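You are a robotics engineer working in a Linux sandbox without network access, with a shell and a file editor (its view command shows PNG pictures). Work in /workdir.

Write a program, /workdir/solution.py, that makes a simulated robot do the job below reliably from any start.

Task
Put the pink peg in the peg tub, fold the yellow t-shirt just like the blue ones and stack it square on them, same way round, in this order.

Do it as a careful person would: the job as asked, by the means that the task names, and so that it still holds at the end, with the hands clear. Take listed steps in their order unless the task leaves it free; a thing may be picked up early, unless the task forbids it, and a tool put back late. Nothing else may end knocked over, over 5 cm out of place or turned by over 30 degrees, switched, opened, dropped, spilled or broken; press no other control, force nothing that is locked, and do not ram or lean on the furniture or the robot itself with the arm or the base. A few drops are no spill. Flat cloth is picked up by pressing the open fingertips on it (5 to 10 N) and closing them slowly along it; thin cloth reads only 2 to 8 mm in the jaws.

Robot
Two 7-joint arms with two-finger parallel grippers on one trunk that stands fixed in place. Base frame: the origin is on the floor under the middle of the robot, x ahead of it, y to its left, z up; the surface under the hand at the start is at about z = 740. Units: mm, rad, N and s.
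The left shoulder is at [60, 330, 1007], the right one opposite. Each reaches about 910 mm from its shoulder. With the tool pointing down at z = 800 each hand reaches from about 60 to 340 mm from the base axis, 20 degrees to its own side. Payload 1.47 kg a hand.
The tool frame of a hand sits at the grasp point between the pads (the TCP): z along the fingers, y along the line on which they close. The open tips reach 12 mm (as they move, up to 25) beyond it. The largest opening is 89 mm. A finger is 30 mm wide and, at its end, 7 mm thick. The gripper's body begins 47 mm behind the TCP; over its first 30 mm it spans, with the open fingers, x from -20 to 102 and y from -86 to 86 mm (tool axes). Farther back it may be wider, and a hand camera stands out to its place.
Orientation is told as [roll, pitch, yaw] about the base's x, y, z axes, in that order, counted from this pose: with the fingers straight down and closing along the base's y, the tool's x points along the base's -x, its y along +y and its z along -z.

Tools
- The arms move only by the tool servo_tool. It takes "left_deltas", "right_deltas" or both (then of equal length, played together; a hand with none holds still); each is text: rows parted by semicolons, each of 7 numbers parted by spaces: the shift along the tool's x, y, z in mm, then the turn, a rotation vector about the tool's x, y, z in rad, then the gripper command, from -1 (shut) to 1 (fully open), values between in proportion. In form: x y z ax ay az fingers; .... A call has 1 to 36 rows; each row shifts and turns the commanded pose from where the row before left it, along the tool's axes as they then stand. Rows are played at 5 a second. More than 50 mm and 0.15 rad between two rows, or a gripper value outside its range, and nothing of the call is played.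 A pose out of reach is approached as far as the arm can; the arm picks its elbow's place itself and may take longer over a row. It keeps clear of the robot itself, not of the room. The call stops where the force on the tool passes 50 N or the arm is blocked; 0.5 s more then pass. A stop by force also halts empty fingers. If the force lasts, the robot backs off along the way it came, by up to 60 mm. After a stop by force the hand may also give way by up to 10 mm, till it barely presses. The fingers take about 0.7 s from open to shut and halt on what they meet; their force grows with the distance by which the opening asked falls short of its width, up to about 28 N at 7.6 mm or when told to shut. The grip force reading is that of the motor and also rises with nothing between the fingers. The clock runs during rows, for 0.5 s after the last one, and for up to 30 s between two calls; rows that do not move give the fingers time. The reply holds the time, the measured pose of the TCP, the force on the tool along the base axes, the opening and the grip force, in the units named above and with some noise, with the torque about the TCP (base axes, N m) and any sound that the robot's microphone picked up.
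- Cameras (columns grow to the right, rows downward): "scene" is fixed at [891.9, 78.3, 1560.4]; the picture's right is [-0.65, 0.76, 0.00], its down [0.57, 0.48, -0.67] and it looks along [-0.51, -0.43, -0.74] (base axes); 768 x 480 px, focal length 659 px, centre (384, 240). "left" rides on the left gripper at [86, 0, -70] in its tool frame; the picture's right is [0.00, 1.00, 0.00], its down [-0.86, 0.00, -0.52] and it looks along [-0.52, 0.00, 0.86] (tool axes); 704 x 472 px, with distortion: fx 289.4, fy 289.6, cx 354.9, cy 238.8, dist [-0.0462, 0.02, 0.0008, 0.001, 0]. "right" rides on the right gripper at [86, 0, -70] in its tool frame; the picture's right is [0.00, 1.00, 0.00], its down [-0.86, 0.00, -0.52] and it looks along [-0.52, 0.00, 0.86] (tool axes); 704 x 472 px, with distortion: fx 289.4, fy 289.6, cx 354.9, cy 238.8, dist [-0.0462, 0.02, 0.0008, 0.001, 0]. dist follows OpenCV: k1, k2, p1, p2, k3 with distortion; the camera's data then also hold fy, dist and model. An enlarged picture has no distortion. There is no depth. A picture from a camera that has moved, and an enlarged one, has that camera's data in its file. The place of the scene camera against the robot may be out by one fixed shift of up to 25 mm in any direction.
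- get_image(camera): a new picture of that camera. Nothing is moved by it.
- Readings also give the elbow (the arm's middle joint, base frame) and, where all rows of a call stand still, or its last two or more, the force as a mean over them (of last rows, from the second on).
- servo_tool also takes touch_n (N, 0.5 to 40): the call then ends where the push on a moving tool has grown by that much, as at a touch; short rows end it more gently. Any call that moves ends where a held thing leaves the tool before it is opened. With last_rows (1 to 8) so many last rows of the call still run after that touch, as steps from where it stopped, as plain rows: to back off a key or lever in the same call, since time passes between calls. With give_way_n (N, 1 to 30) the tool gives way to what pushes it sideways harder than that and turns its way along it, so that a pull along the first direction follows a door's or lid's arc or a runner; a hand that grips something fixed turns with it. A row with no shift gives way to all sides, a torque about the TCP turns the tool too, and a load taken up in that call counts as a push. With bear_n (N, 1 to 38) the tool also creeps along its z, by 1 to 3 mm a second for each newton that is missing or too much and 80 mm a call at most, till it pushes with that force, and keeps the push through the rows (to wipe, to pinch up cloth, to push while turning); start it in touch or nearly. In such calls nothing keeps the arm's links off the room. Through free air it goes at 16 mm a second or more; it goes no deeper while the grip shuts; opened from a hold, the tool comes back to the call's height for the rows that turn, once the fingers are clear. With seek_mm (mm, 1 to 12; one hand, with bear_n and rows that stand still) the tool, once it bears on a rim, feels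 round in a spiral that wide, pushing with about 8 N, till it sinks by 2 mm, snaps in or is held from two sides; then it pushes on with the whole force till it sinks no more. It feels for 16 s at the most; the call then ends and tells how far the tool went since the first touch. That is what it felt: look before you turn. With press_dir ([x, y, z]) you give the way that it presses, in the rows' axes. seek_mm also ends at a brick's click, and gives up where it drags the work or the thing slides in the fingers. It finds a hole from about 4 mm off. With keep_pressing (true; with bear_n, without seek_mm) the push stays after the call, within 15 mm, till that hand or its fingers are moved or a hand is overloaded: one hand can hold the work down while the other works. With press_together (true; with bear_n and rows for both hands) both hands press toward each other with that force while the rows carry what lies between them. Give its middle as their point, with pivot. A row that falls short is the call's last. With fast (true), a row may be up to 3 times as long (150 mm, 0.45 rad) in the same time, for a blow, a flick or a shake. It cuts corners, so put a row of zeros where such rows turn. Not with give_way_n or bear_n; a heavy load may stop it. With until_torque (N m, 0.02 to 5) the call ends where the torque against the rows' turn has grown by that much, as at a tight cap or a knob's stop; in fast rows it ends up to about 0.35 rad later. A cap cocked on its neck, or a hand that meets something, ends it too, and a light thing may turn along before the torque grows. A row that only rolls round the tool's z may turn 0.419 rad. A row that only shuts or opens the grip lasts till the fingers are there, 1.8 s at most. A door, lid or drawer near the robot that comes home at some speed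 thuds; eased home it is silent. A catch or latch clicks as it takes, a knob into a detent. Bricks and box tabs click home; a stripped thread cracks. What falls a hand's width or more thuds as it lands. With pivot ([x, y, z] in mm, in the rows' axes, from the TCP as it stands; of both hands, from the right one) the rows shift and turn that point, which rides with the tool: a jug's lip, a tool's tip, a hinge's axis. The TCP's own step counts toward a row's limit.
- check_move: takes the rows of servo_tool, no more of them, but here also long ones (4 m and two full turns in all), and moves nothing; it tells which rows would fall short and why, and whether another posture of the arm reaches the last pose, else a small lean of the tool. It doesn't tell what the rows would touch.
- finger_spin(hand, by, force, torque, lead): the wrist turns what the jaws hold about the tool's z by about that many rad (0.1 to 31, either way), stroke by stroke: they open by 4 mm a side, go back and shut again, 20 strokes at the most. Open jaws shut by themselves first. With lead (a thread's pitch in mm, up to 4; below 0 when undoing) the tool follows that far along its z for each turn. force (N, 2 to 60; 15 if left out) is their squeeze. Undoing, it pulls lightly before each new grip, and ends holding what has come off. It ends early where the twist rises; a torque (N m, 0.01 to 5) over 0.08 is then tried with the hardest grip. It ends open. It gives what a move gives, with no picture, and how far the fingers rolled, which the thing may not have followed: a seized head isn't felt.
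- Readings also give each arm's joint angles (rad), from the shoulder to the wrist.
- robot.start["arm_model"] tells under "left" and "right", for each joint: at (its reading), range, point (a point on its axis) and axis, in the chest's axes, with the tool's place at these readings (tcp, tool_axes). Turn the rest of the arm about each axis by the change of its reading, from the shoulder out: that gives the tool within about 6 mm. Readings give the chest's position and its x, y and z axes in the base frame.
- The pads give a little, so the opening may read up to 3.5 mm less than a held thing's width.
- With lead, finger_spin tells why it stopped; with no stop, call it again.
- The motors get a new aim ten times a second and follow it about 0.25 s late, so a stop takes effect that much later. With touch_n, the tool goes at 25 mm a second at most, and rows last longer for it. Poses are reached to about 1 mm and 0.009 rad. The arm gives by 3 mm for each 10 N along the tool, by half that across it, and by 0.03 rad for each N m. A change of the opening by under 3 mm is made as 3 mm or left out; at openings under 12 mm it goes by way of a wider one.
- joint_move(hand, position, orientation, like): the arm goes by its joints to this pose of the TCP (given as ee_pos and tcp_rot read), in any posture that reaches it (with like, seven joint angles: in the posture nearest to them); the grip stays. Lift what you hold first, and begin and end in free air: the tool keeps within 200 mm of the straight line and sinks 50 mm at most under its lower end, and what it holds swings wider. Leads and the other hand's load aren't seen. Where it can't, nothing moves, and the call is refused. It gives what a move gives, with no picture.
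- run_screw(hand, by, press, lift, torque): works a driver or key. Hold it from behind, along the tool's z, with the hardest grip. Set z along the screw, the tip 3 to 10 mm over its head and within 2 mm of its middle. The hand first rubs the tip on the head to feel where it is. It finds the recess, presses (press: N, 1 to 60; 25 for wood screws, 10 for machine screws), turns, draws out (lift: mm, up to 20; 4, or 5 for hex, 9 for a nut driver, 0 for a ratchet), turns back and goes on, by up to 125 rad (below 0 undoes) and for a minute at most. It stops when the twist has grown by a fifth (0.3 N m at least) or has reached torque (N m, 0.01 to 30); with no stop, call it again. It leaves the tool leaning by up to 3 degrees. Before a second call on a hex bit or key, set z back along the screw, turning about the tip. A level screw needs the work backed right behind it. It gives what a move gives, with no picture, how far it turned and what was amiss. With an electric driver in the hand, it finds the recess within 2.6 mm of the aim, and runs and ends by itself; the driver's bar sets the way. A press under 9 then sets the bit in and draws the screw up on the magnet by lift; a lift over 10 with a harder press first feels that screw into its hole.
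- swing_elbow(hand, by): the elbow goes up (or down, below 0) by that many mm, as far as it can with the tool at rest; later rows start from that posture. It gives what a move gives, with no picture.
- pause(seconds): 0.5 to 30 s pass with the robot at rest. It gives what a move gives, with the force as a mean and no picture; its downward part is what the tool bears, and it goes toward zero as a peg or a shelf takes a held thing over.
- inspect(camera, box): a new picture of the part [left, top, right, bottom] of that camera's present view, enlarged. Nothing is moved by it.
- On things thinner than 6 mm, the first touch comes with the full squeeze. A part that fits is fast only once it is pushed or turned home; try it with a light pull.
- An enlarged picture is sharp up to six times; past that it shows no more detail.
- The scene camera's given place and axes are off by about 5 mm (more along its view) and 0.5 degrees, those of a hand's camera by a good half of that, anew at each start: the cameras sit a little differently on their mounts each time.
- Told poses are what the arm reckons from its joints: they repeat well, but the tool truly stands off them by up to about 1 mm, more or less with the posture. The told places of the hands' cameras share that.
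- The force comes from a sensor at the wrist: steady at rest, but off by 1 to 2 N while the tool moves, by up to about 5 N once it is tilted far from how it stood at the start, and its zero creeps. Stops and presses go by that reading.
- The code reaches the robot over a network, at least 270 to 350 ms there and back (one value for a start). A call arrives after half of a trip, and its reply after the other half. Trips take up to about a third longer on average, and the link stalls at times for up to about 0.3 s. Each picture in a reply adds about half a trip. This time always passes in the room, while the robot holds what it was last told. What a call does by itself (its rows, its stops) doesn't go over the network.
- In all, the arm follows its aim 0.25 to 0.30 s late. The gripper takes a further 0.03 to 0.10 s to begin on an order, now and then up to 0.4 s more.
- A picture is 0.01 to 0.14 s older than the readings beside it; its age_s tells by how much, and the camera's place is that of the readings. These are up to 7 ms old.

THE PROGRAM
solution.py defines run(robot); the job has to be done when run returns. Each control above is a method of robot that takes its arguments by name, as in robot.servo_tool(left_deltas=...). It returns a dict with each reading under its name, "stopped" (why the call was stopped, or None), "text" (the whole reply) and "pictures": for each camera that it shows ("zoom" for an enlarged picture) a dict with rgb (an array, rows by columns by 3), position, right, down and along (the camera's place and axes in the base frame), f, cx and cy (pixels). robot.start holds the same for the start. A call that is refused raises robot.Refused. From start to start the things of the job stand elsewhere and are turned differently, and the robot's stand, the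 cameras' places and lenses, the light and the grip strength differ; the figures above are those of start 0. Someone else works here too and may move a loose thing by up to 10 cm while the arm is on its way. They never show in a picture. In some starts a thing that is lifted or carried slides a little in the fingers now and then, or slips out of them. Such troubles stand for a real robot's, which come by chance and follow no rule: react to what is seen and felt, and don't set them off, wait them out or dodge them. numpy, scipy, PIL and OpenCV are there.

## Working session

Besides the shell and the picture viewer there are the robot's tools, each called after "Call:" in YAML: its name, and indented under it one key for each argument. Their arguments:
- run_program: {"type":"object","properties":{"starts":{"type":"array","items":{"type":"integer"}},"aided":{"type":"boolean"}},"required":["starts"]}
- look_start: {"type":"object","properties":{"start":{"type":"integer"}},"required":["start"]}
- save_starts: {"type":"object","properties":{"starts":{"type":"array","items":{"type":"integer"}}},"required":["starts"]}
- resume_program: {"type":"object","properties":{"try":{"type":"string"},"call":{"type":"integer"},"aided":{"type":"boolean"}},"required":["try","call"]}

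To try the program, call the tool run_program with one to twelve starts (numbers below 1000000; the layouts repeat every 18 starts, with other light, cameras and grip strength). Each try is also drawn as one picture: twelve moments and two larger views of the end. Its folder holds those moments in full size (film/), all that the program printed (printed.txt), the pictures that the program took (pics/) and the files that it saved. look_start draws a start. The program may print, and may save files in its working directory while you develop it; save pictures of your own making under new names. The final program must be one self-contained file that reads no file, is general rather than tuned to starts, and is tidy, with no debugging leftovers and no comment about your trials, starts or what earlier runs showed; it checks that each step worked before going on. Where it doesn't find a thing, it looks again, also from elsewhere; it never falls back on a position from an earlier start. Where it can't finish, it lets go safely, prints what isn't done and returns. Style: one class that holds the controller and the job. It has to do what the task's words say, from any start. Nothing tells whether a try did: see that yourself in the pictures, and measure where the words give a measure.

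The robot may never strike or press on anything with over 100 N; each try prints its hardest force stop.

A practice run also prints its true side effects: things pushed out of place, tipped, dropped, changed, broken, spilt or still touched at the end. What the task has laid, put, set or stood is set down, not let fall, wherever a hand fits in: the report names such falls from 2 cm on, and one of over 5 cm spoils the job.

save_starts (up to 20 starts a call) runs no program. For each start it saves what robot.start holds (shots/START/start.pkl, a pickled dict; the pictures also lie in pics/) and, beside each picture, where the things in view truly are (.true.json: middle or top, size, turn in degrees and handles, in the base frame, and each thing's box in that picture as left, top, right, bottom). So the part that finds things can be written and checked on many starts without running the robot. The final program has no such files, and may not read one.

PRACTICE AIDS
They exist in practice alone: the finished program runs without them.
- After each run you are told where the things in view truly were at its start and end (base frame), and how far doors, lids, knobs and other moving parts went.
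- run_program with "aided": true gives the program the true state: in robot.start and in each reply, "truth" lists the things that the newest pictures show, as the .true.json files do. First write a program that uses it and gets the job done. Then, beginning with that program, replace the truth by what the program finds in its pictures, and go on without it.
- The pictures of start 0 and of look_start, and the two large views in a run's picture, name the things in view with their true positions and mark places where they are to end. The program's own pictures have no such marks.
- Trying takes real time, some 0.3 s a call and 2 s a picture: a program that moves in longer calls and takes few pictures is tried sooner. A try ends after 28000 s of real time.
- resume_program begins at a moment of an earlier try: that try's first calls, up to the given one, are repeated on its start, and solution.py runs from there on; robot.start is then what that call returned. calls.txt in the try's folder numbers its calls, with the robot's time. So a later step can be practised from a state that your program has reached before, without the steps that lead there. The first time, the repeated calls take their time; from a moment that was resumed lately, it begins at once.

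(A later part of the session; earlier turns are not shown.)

```bash
cd /workdir; python3 - <<'E'
import cv2,numpy as np
for cam in ['left','right']:
    ims=[cv2.imread(f'shots/{i}/pics/000_{cam}.png') for i in range(18)]
    ims=[cv2.putText(cv2.resize(im,(470,315)),str(i),(5,25),0,1,(255,255,255),2) for i,im in enumerate(ims)]+[np.zeros((315,470,3),np.uint8)]*2
    cv2.imwrite(f'/tmp/m{cam}.png',np.vstack([np.hstack(ims[j*4:j*4+4]) for j in range(5)]))
E
```

```text
(no output)
```

View /tmp/mleft.png

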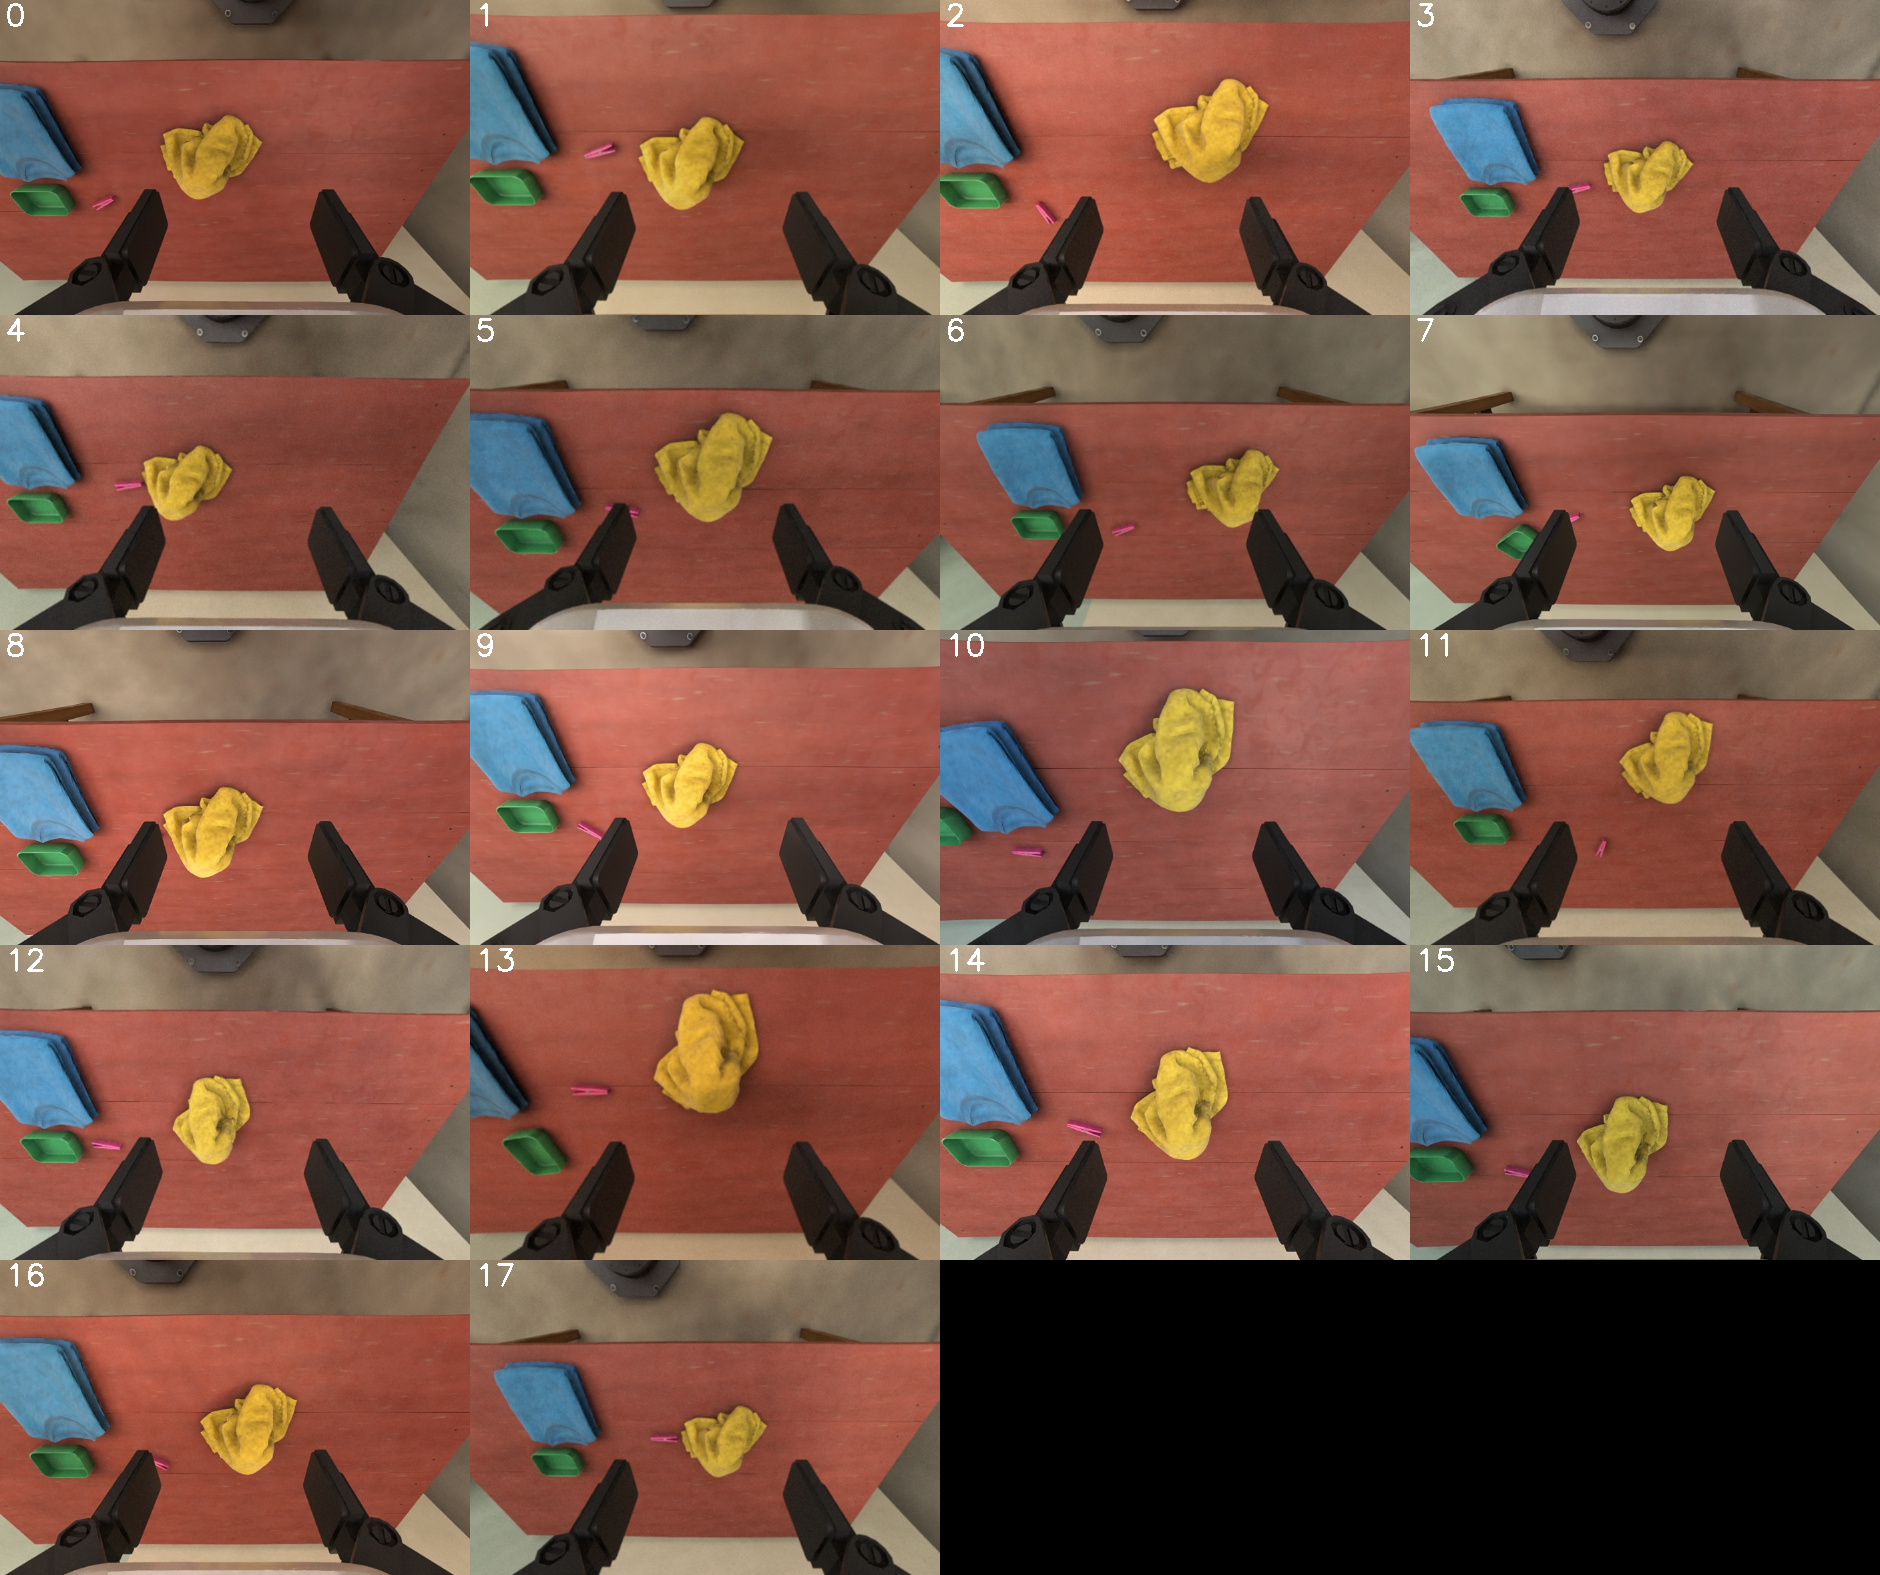

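```bash
mkdir -p /workdir/dev; cd /workdir; cat > dev/geo.py <<'E'
import numpy as np, cv2, pickle, json
def project(p, P):
    P=np.asarray(P,float); d=P-np.array(p['position'])
    z=d@np.array(p['along']); z=np.where(z>1,z,np.nan)
    x=d@np.array(p['right'])/z; y=d@np.array(p['down'])/z
    if p.get('dist') is not None:
        k1,k2,p1,p2,k3=p['dist']; r2=x*x+y*y; r2=np.where(r2<3,r2,np.nan)
        g=1+k1*r2+k2*r2*r2+k3*r2**3
        x,y=x*g+2*p1*x*y+p2*(r2+2*x*x), y*g+p1*(r2+2*y*y)+2*p2*x*y
    return np.stack([p['cx']+p['f']*x, p['cy']+p.get('fy',p['f'])*y],-1)
def ortho(p,z=740,x0=200,x1=1300,y0=-1100,y1=1200,s=2):
    xs=np.arange(x1,x0,-s); ys=np.arange(y1,y0,-s)
    X,Y=np.meshgrid(xs,ys,indexing='ij')
    uv=np.nan_to_num(project(p,np.stack([X,Y,np.full(X.shape,z)],-1)),nan=-10).astype(np.float32)
    return cv2.remap(np.ascontiguousarray(p['rgb'][...,::-1]),uv[...,0],uv[...,1],cv2.INTER_LINEAR)
def load(png):
    p=json.load(open(png[:-4]+'.json')); p['rgb']=cv2.imread(png)[...,::-1].copy(); return p
E
python3 - <<'E'
import sys; sys.path.insert(0,'dev')
from geo import *
out=[]
for i in [0,8,15,16,6,11]:
    s=pickle.load(open(f'shots/{i}/start.pkl','rb'))
    a=ortho(s['pictures']['left'],s=2.5); b=ortho(s['pictures']['right'],s=2.5)
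    ys=np.arange(1200,-1100,-2.5); mid=(s['left_ee_pos'][1]+s['right_ee_pos'][1])/2
    im=np.where((ys>mid)[None,:,None],a,b).copy()
    for y in range(-1000,1200,200):
        c=int((1200-y)/2.5); cv2.line(im,(c,0),(c,im.shape[0]),(200,200,200),1); cv2.putText(im,str(y),(c,12),0,.4,(255,255,255))
    for x in range(200,1300,200):
        c=int((1300-x)/2.5); cv2.line(im,(0,c),(im.shape[1],c),(200,200,200),1); cv2.putText(im,str(x),(0,c),0,.4,(255,255,255))
    for y in (330,-330): cv2.circle(im,(int((1200-y)/2.5),int((1300-60)/2.5)),int(724/2.5),(0,255,255),1)
    cv2.putText(im,str(i),(30,50),0,1,(255,255,255),2)
    out.append(im)
cv2.imwrite('/tmp/o.png',np.vstack([np.hstack(out[j*2:j*2+2]) for j in range(3)]))
E
cat > solution.py <<'E'
import time, os, numpy as np
from scipy.spatial.transform import Rotation as Rot
R0=np.diag([-1.,1,-1])
def run(robot):
    print(os.getcwd(), os.listdir('.'), os.path.exists('/workdir/dev/geo.py'), os.cpu_count(), __file__)
    st={'r':robot.start}
    def call(name,**k):
        t=time.time(); r=getattr(robot,name)(**k)
        print(name,'real %.1f'%(time.time()-t),'t',r.get('time'),'stop',r.get('stopped'),list(r.get('pictures',{})))
        if 'left_ee_pos' in r: st['r']=r
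        return r
    def pose(h):
        return np.array(st['r'][h+'_ee_pos']), Rot.from_euler('xyz',st['r'][h+'_tcp_rot']).as_matrix()@R0
    def rows(h,p,R,g,n):
        p0,Ra=pose(h); rv=Rot.from_matrix(Ra.T@R).as_rotvec()/n; out=[]
        for i in range(n):
            d=Ra.T@(np.array(p)-p0)/n
            out.append(' '.join('%.4f'%v for v in [*d,*rv,g])); Ra=Ra@Rot.from_rotvec(rv).as_matrix()
        return '; '.join(out)
    print(robot.start.get('truth'))
    y=[t for t in robot.start['truth'] if t['name'].startswith('yellow')][0]
    c=y['centre']
    r=call('inspect',camera='right',box=[250,130,430,310]); print(r['text'],r.keys())
    r=call('inspect',camera='left',box=[200,130,430,330])
    r=call('servo_tool',left_deltas=rows('left',[c[0],c[1],815],R0,1,12)); print(r['text'])
    r=call('servo_tool',left_deltas=rows('left',[c[0],c[1],815],R0,-1,5)); print(r['text'])
    r=call('servo_tool',left_deltas=rows('left',[500,0,1300],R0,-1,14)); print(r['text'])
    Rv=Rot.from_euler('z',np.pi/2).as_matrix()@Rot.from_euler('y',-0.9).as_matrix()@R0
    r=call('check_move',right_deltas=rows('right',[500,-450,1050],Rv,1,20)); print(r['text'])
    r=call('servo_tool',right_deltas=rows('right',[500,-450,1050],Rv,1,20)); print(r['text'])
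    r=call('get_image',camera='right'); print(r['text'], r.get('truth'))
    r=call('get_image',camera='left')
    r=call('get_image',camera='scene')
    r=call('pause',seconds=3); print(r['text'])
E
```

```text
(no output)
```

View /tmp/o.png

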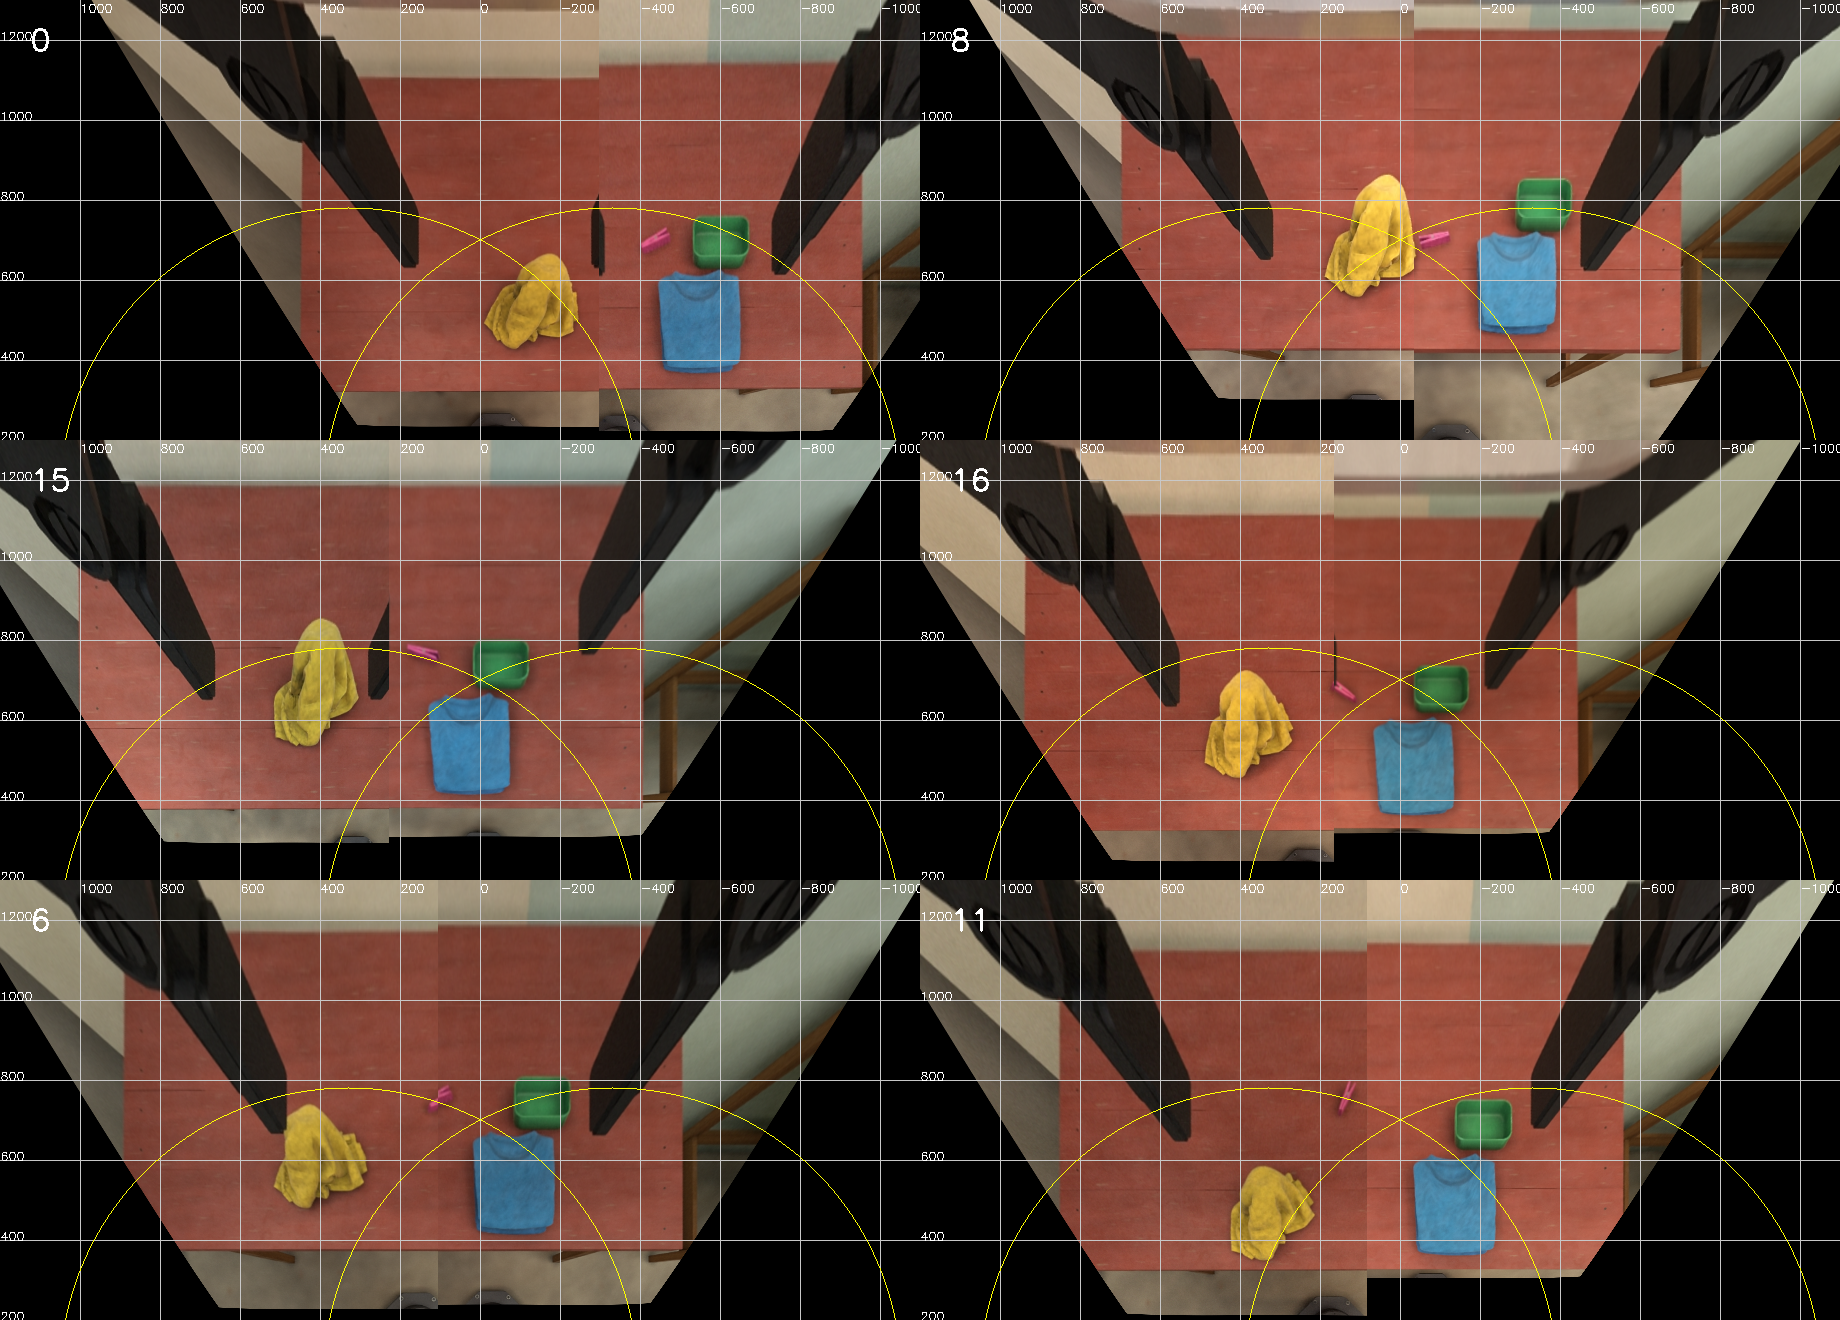

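Call:
run_program:
  starts: [0]
  aided: true

```text
start 0: the program ran to its end; ended at 22 s after 11 calls; force stops 0; side effects: house tee is still touched; picture: runs/002_start0/film.png
truly, at the start (base frame, mm): pink peg middle [682.0, -441.0, 748.0], turned 118.0 degrees; tee peg tub top [665.0, -595.0, 744.0], turned -90.0 degrees; yellow t-shirt middle [528.0, -135.0, 774.0], its own corners (two of the hem, then the upper outer ends) [[465.0, -108.0, 742.0], [516.0, -130.0, 741.0], [518.0, -232.0, 741.0], [505.0, -36.0, 745.0]], the middle of its top edge [610.0, -175.0, 742.0], 21% lying open; folded blue t-shirt middle [484.0, -549.0, 771.0], turned -88.0 degrees; folded blue t-shirt middle [482.0, -545.0, 750.0], turned -91.0 degrees; peg tub middle [665.0, -595.0, 757.0], turned -90.0 degrees
truly, at the end (base frame, mm): pink peg middle [682.0, -441.0, 748.0], turned 118.0 degrees; tee peg tub top [665.0, -595.0, 744.0], turned -90.0 degrees; yellow t-shirt middle [505.0, -30.0, 1082.0], its own corners (two of the hem, then the upper outer ends) [[450.0, -41.0, 1002.0], [488.0, -24.0, 1052.0], [528.0, -68.0, 979.0], [465.0, 13.0, 961.0]], the middle of its top edge [560.0, -6.0, 1000.0], 13% lying open; folded blue t-shirt middle [484.0, -549.0, 771.0], turned -88.0 degrees; folded blue t-shirt middle [482.0, -545.0, 750.0], turned -91.0 degrees; peg tub middle [665.0, -595.0, 757.0], turned -90.0 degrees
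elbow: [238.0, 184.9, 1197.2]
right_ee_pos: [500.0, -449.3, 1049.8]
right_tcp_rot: [0.003, -0.901, 1.569]
right_contact_force: [-0.1, 0.1, 0.2]
right_torque: [-0.04, -0.02, 0.01]
right_grip_width: 88.9
right_finger_force: 0.0
right_joint angles: [-0.78, 0.26, 0.164, 1.644, 0.675, 1.796, 0.923]
right_elbow: [154.9, -412.0, 1277.1]
right joints allow a turn about the tool's z of: [2.094, -4.014]
chest position: [-0.2, 0.1, 1007.1]
chest axes: [[1.0, 0.0, 0.0001], [0.0, 1.0, -0.0001], [-0.0001, 0.0001, 1.0]]
get_image real 3.4 t None stop None ['right']
taken [{'name': 'pink peg', 'centre': [682.0, -441.0, 748.0], 'size': [74.0, 18.0, 16.0], 'yaw': 118.0, 'tilt': 0, 'foot_top_z': [740.0, 756.0]}, {'name': 'tee peg tub', 'top': [665.0, -595.0, 744.0], 'size': [119.0, 84.0], 'yaw': -90.0}, {'name': 'yellow t-shirt', 'centre': [505.0, -30.0, 1082.0], 'corners': [[446.0, -89.0, 1027.0], [584.0, -73.0, 1056.0], [539.0, 55.0, 1000.0], [400.0, -19.0, 1089.0]], 'top_z': 1199.0, 'own_corners': [[450.0, -40.0, 1002.0], [488.0, -24.0, 1052.0], [528.0, -67.0, 978.0], [465.0, 13.0, 961.0]], 'lies_open': 0.13, 'neck': [560.0, -6.0, 1000.0]}, {'name': 'folded blue t-shirt', 'centre': [484.0, -549.0, 771.0], 'size': [189.0, 229.0, 21.0], 'yaw': -88.0, 'tilt': 0, 'foot_top_z': [761.0, 782.0]}, {'name': 'folded blue t-shirt', 'centre': [482.0, -545.0, 750.0], 'size': [189.0, 229.0, 21.0], 'yaw': -91.0, 'tilt': 0, 'foot_top_z': [738.0, 762.0]}, {'name': 'peg tub', 'centre': [665.0, -595.0, 757.0], 'size': [125.0, 90.0, 35.0], 'yaw': -90.0, 'tilt': 0, 'foot_top_z': [740.0, 775.0]}]
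get_image real 4.5 t None stop None ['left']
get_image real 4.0 t None stop None ['scene']
pause real 28.4 t 21.6 stop None []
time: 21.6
left_ee_pos: [506.6, -34.7, 1172.2]
left_tcp_rot: [0.002, 0.0, 0.007]
left_contact_force: [-0.1, -0.3, -0.5]
left_mean force: [-0.02, -0.21, -0.49]
left_torque: [0.03, -0.01, -0.01]
left_grip_width: 6.8
left_finger_force: 16.7
left_joint angles: [0.667, 0.703, 0.072, 0.403, -0.052, 2.037, -2.438]
left_elbow: [238.0, 184.9, 1197.2]
right_ee_pos: [499.9, -449.6, 1049.5]
right_tcp_rot: [0.005, -0.901, 1.565]
right_contact_force: [-0.2, -0.2, -0.1]
right_mean force: [-0.07, -0.07, -0.07]
right_torque: [0.01, -0.03, 0.0]
right_grip_width: 88.9
right_finger_force: 0.1
right_joint angles: [-0.782, 0.26, 0.164, 1.646, 0.675, 1.794, 0.923]
right_elbow: [154.9, -412.0, 1277.1]
chest position: [-0.1, 0.0, 1007.1]
chest axes: [[1.0, 0.0, 0.0], [0.0, 1.0, 0.0], [0.0, 0.0, 1.0]]
```

```bash
cd /workdir; ls -R runs/002_start0; grep -E "real|tmp|work|True|False" runs/002_start0/printed.txt | cut -c1-300; cat runs/002_start0/calls.txt | cut -c1-200; sed -n 1,60p runs/002_start0/printed.txt | cut -c1-400
```

```text
runs/002_start0:
calls.txt
film
film.png
pics
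printed.txt
solution.py

runs/002_start0/film:
00_0s.png
01_0s.png
02_8s.png
03_8s.png
04_8s.png
05_16s.png
06_16s.png
07_18s.png
08_18s.png
09_18s.png
10_22s.png
11_22s.png

runs/002_start0/pics:
000_left.json
000_left.png
000_right.json
000_right.png
000_scene.json
000_scene.png
001_zoom.json
001_zoom.png
002_zoom.json
002_zoom.png
010_right.json
010_right.png
011_left.json
011_left.png
012_scene.json
012_scene.png
/workdir/runs/002_start0 ['.link', 'solution.py', 'printed.txt', 'pics'] True 2 solution.py
inspect real 0.9 t None stop None ['zoom']
inspect real 0.9 t None stop None ['zoom']
servo_tool real 5.2 t 4.2 stop None []
servo_tool real 22.6 t 7.9 stop None []
servo_tool real 23.6 t 11.2 stop None []
check_move real 2.1 t None stop None []
servo_tool real 29.9 t 16.3 stop None []
get_image real 3.4 t None stop None ['right']
get_image real 4.5 t None stop None ['left']
get_image real 4.0 t None stop None ['scene']
pause real 28.4 t 21.6 stop None []
1 0.2 s inspect
2 0.7 s inspect
3 4.2 s servo_tool
4 7.9 s servo_tool
5 11.2 s servo_tool
6 11.4 s check_move
7 16.3 s servo_tool
8 16.6 s get_image
9 17.1 s get_image
10 17.6 s get_image
11 21.6 s pause
/workdir/runs/002_start0 ['.link', 'solution.py', 'printed.txt', 'pics'] True 2 solution.py
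[{'name': 'pink peg', 'centre': [682.0, -441.0, 748.0], 'size': [74.0, 18.0, 16.0], 'yaw': 118.0, 'tilt': 0, 'foot_top_z': [740.0, 756.0]}, {'name': 'tee peg tub', 'top': [665.0, -595.0, 744.0], 'size': [119.0, 84.0], 'yaw': -90.0}, {'name': 'yellow t-shirt', 'centre': [528.0, -135.0, 774.0], 'corners': [[477.0, -231.0, 749.0], [613.0, -196.0, 742.0], [498.0, -11.0, 745.0], [437.0, -75.0, 753.0]],
inspect real 0.9 t None stop None ['zoom']
2.60 times; it has an f, cx and cy of its own dict_keys(['stopped', 'text', '2.60 times; it has an f, cx and cy of its own', 'truth', 'pictures'])
inspect real 0.9 t None stop None ['zoom']
servo_tool real 5.2 t 4.2 stop None []
time: 4.2
left_ee_pos: [527.5, -135.3, 814.4]
left_tcp_rot: [0.0, 0.0, -0.002]
left_contact_force: [-0.1, 0.0, -0.1]
left_torque: [0.0, -0.01, 0.01]
left_grip_width: 88.9
left_finger_force: 0.1
left_joint angles: [0.759, 0.819, 0.035, 1.288, -0.03, 1.037, -2.344]
left_elbow: [239.7, 157.1, 1169.0]
right_ee_pos: [367.8, -527.2, 1035.7]
right_tcp_rot: [0.0, 0.0, 0.0]
right_contact_force: [0.2, 0.0, 0.2]
right_torque: [0.0, 0.03, 0.0]
right_grip_width: 88.9
right_finger_force: 0.1
right_joint angles: [-1.0, -0.415, 0.36, 2.22, 0.147, 1.314, 2.435]
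right_elbow: [36.0, -257.9, 1295.0]
left joints allow a turn about the tool's z of: [0.873, -5.76]
chest position: [-0.1, 0.0, 1007.1]
chest axes: [[1.0, 0.0, 0.0], [0.0, 1.0, 0.0], [0.0, 0.0, 1.0]]
servo_tool real 22.6 t 7.9 stop None []
time: 7.9
left_ee_pos: [528.1, -135.0, 815.4]
left_tcp_rot: [-0.002, -0.002, -0.002]
left_contact_force: [-0.1, -0.1, 0.3]
left_torque: [0.0, -0.01, -0.01]
left_grip_width: 7.2
left_finger_force: 16.5
left_joint angles: [0.757, 0.815, 0.037, 1.29, -0.031, 1.035, -2.346]
left_elbow: [239.8, 157.3, 1170.0]
right_ee_pos: [367.8, -527.2, 1035.7]
right_tcp_rot: [0.0, 0.0, 0.0]
right_contact_force: [0.2, -0.1, 0.0]
right_torque: [0.02, 0.04, 0.01]
right_grip_width: 88.9
right_finger_force: 0.1
right_joint angles: [-1.0, -0.415, 0.36, 2.22, 0.147, 1.314, 2.435]
right_elbow: [36.0, -257.9, 1295.0]
left joints allow a turn about the tool's z of: [0.873, -5.76]
chest position: [-0.1, 0.0, 1007.1]
chest axes: [[1.0, 0.0, 0.0], [0.0, 1.0, 0.0], [0.0, 0.0, 1.0]]
servo_tool real 23.6 t 11.2 stop None []
time: 11.2
left_ee_pos: [506.7, -34.9, 1173.0]
left_tcp_rot: [0.0, -0.002, 0.007]
left_contact_force: [0.0, -0.1, -0.6]
left_torque: [0.02, 0.0, -0.01]
left_grip_width: 6.8
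left_finger_force: 16.4
left_joint angles: [0.667, 0.703, 0.072, 0.403, -0.054, 2.035, -2.436]
left_elbow: [238.0, 184.9, 1197.2]
left hand out of reach, approached as far as the arm can: row 11 (row 11: the arm is stretched; short by 25.0 mm and 0.0 rad)
right_ee_pos: [367.8, -527.2, 1035.7]
right_tcp_rot: [0.0, 0.0, 0.0]
```

View /workdir/runs/002_start0/film.png

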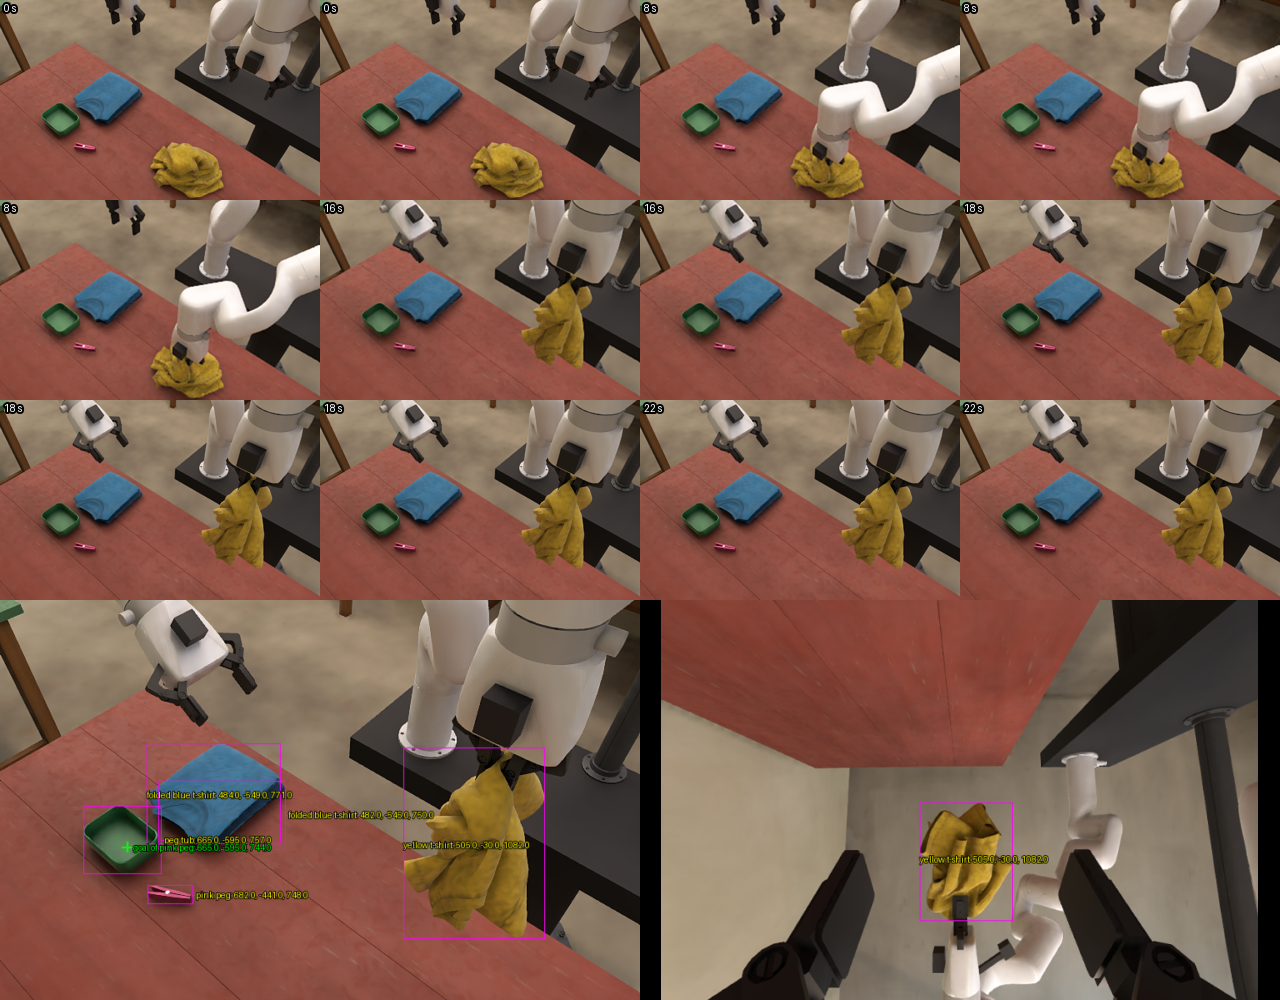

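View /workdir/runs/002_start0/pics/001_zoom.png

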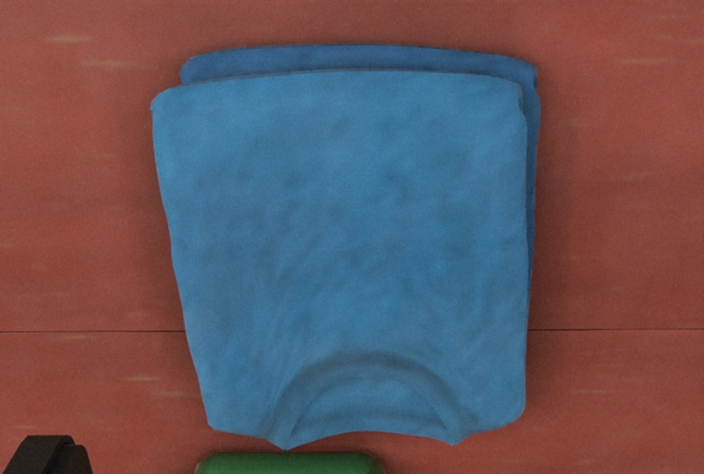

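View /workdir/runs/002_start0/pics/002_zoom.png

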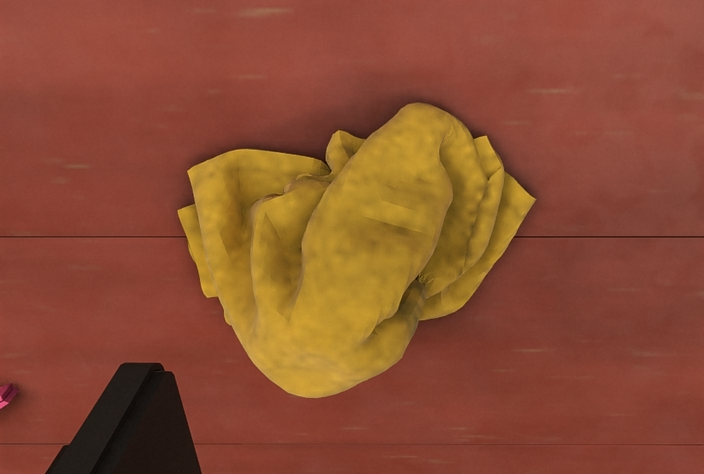

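```bash
cd /workdir; cat runs/002_start0/pics/001_zoom.json; python3 -c "
import cv2,numpy as np
a=cv2.imread('shots/14/pics/000_scene.png')[150:310,180:390]; b=cv2.imread('shots/9/pics/000_scene.png')[160:320,240:450]
c=cv2.imread('shots/13/pics/000_scene.png')[300:460,180:390]; d=cv2.imread('shots/3/pics/000_scene.png')[185:345,185:395]
cv2.imwrite('/tmp/b.png',cv2.resize(np.vstack([np.hstack([a,b]),np.hstack([c,d])]),None,fx=3,fy=3,interpolation=cv2.INTER_CUBIC))"; which gcc g++ cc clang; python3 -m pip list 2>/dev/null
```

```text
{"position": [282.6, -527.3, 1105.8], "right": [-0.0007, 1.0, -0.0008], "down": [0.8558, 0.001, 0.5174], "along": [0.5174, -0.0003, -0.8558], "f": 753.4, "cx": 391.7, "cy": 286.9, "age_s": 0.126}which: no gcc in (/usr/local/sbin:/usr/local/bin:/usr/sbin:/usr/bin:/sbin:/bin)
which: no g++ in (/usr/local/sbin:/usr/local/bin:/usr/sbin:/usr/bin:/sbin:/bin)
which: no cc in (/usr/local/sbin:/usr/local/bin:/usr/sbin:/usr/bin:/sbin:/bin)
which: no clang in (/usr/local/sbin:/usr/local/bin:/usr/sbin:/usr/bin:/sbin:/bin)
```

View /tmp/b.png

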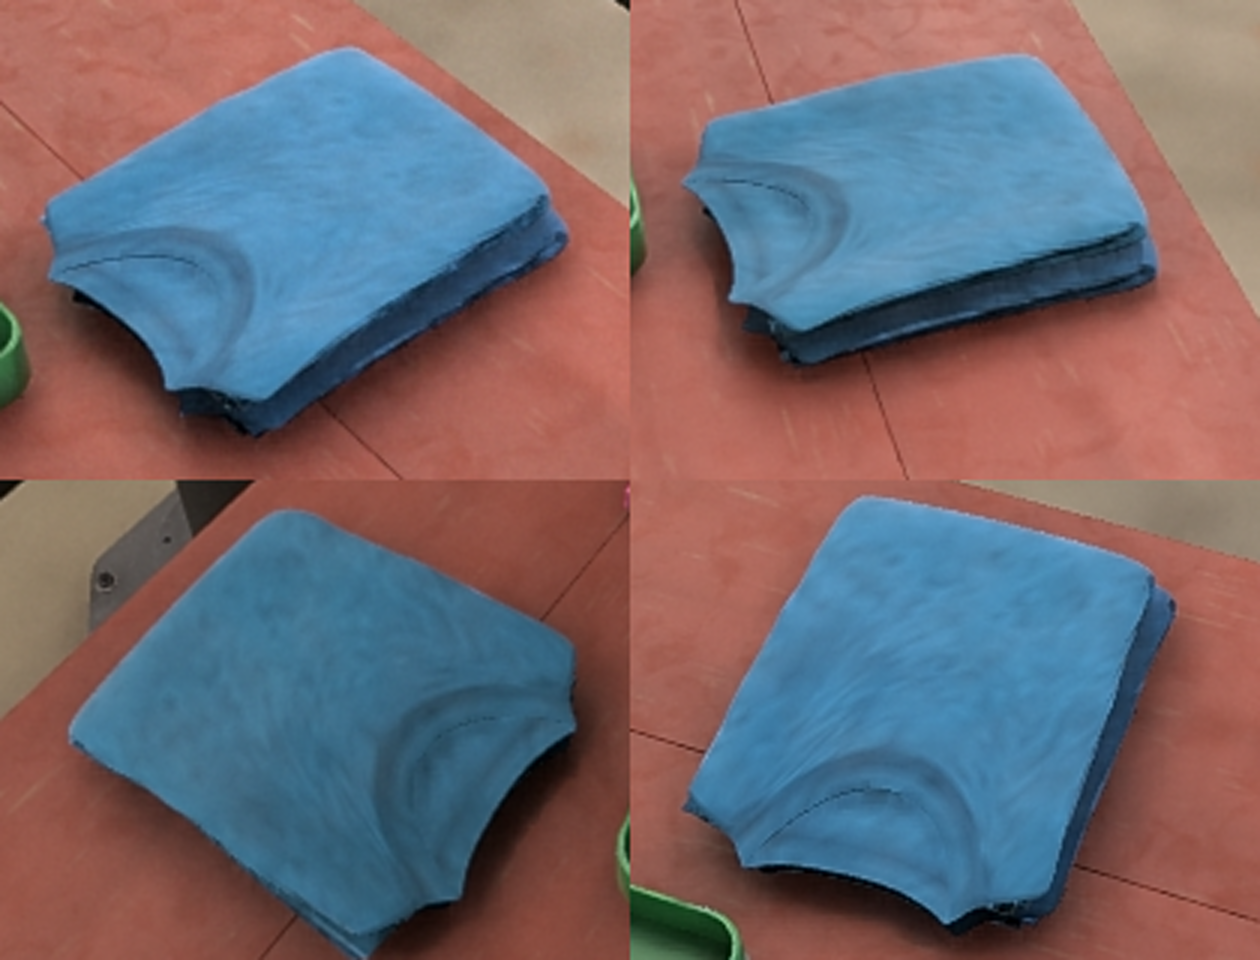

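```bash
cd /workdir; python3 - <<'E'
import pickle,numpy as np
for i in range(18):
    s=pickle.load(open(f'shots/{i}/start.pkl','rb'))
    print(i,s['left_joint angles'],s['right_joint angles'], s['arm_model']['left']['axis'][0], s['arm_model']['right']['axis'][0])
E
```

```text
0 [0.81, 0.117, 0.077, 1.611, -0.009, 1.414, -2.255] [-1.0, -0.415, 0.36, 2.22, 0.147, 1.314, 2.435] [0.0, 0.0, -1.0] [0.0, 0.0, 1.0]
1 [0.501, -0.061, 0.044, 1.878, 0.003, 1.323, -2.595] [1.253, -0.836, -0.684, 2.187, -0.49, 1.651, -2.433] [0.0, 0.0, -1.0] [0.0, 0.0, 1.0]
2 [0.482, -0.08, 0.049, 1.922, 0.003, 1.3, -2.611] [1.475, -0.848, -0.908, 2.133, -0.632, 1.609, -2.396] [0.0, 0.0, -1.0] [0.0, 0.0, 1.0]
3 [1.07, -0.562, -0.414, 2.131, -0.216, 1.536, -2.421] [1.4, -0.552, -0.801, 2.061, -0.387, 1.489, -2.429] [0.0, 0.0, -1.0] [0.0, 0.0, 1.0]
4 [0.583, -0.204, 0.08, 1.871, 0.016, 1.475, -2.482] [-1.068, -0.581, 0.635, 2.089, 0.332, 1.541, 2.616] [0.0, 0.0, -1.0] [0.0, 0.0, 1.0]
5 [0.668, -0.311, -0.269, 2.234, -0.087, 1.211, -2.698] [0.998, -0.422, -0.339, 2.012, -0.136, 1.531, -2.449] [0.0, 0.0, -1.0] [0.0, 0.0, 1.0]
6 [1.325, -0.759, -0.719, 2.117, -0.471, 1.637, -2.416] [0.642, -0.152, 0.065, 1.934, 0.01, 1.36, -2.438] [0.0, 0.0, -1.0] [0.0, 0.0, 1.0]
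7 [1.07, -0.435, -0.398, 2.1, -0.166, 1.449, -2.419] [1.381, -0.586, -0.845, 2.225, -0.436, 1.353, -2.414] [0.0, 0.0, -1.0] [0.0, 0.0, 1.0]
8 [0.904, -0.169, -0.398, 2.072, -0.07, 1.227, -2.609] [1.157, -0.672, -0.463, 2.122, -0.283, 1.635, -2.374] [0.0, 0.0, -1.0] [0.0, 0.0, 1.0]
9 [0.672, -0.302, -0.246, 2.009, -0.073, 1.428, -2.693] [-0.941, -0.255, 0.138, 1.887, 0.035, 1.506, 2.334] [0.0, 0.0, -1.0] [0.0, 0.0, 1.0]
10 [0.475, 0.005, 0.112, 1.918, 0.0, 1.218, -2.555] [-1.229, -0.602, 0.737, 2.115, 0.393, 1.506, 2.527] [0.0, 0.0, -1.0] [0.0, 0.0, 1.0]
11 [1.414, -0.909, -0.721, 2.122, -0.559, 1.758, -2.339] [0.567, -0.108, -0.052, 2.005, -0.005, 1.244, -2.625] [0.0, 0.0, -1.0] [0.0, 0.0, 1.0]
12 [0.887, -0.298, -0.222, 2.046, -0.066, 1.388, -2.456] [1.346, -0.668, -0.719, 2.012, -0.424, 1.656, -2.435] [0.0, 0.0, -1.0] [0.0, 0.0, 1.0]
13 [0.911, -0.171, -0.4, 2.025, -0.068, 1.276, -2.606] [1.339, -0.677, -0.735, 2.077, -0.435, 1.6, -2.429] [0.0, 0.0, -1.0] [0.0, 0.0, 1.0]
14 [0.691, -0.229, -0.237, 2.135, -0.056, 1.229, -2.667] [1.503, -0.382, -0.895, 2.005, -0.3, 1.389, -2.438] [0.0, 0.0, -1.0] [0.0, 0.0, 1.0]
15 [-1.033, -0.316, 0.599, 2.175, 0.187, 1.237, 2.623] [0.45, 0.131, 0.243, 1.567, -0.031, 1.449, -2.447] [0.0, 0.0, -1.0] [0.0, 0.0, 1.0]
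16 [-0.857, -0.604, 0.579, 2.225, 0.319, 1.445, 2.738] [0.431, 0.093, 0.23, 1.751, -0.023, 1.302, -2.475] [0.0, 0.0, -1.0] [0.0, 0.0, 1.0]
17 [-0.859, -0.752, 0.449, 2.164, 0.304, 1.672, 2.653] [0.476, 0.082, 0.176, 1.656, -0.014, 1.405, -2.487] [0.0, 0.0, -1.0] [0.0, 0.0, 1.0]
```

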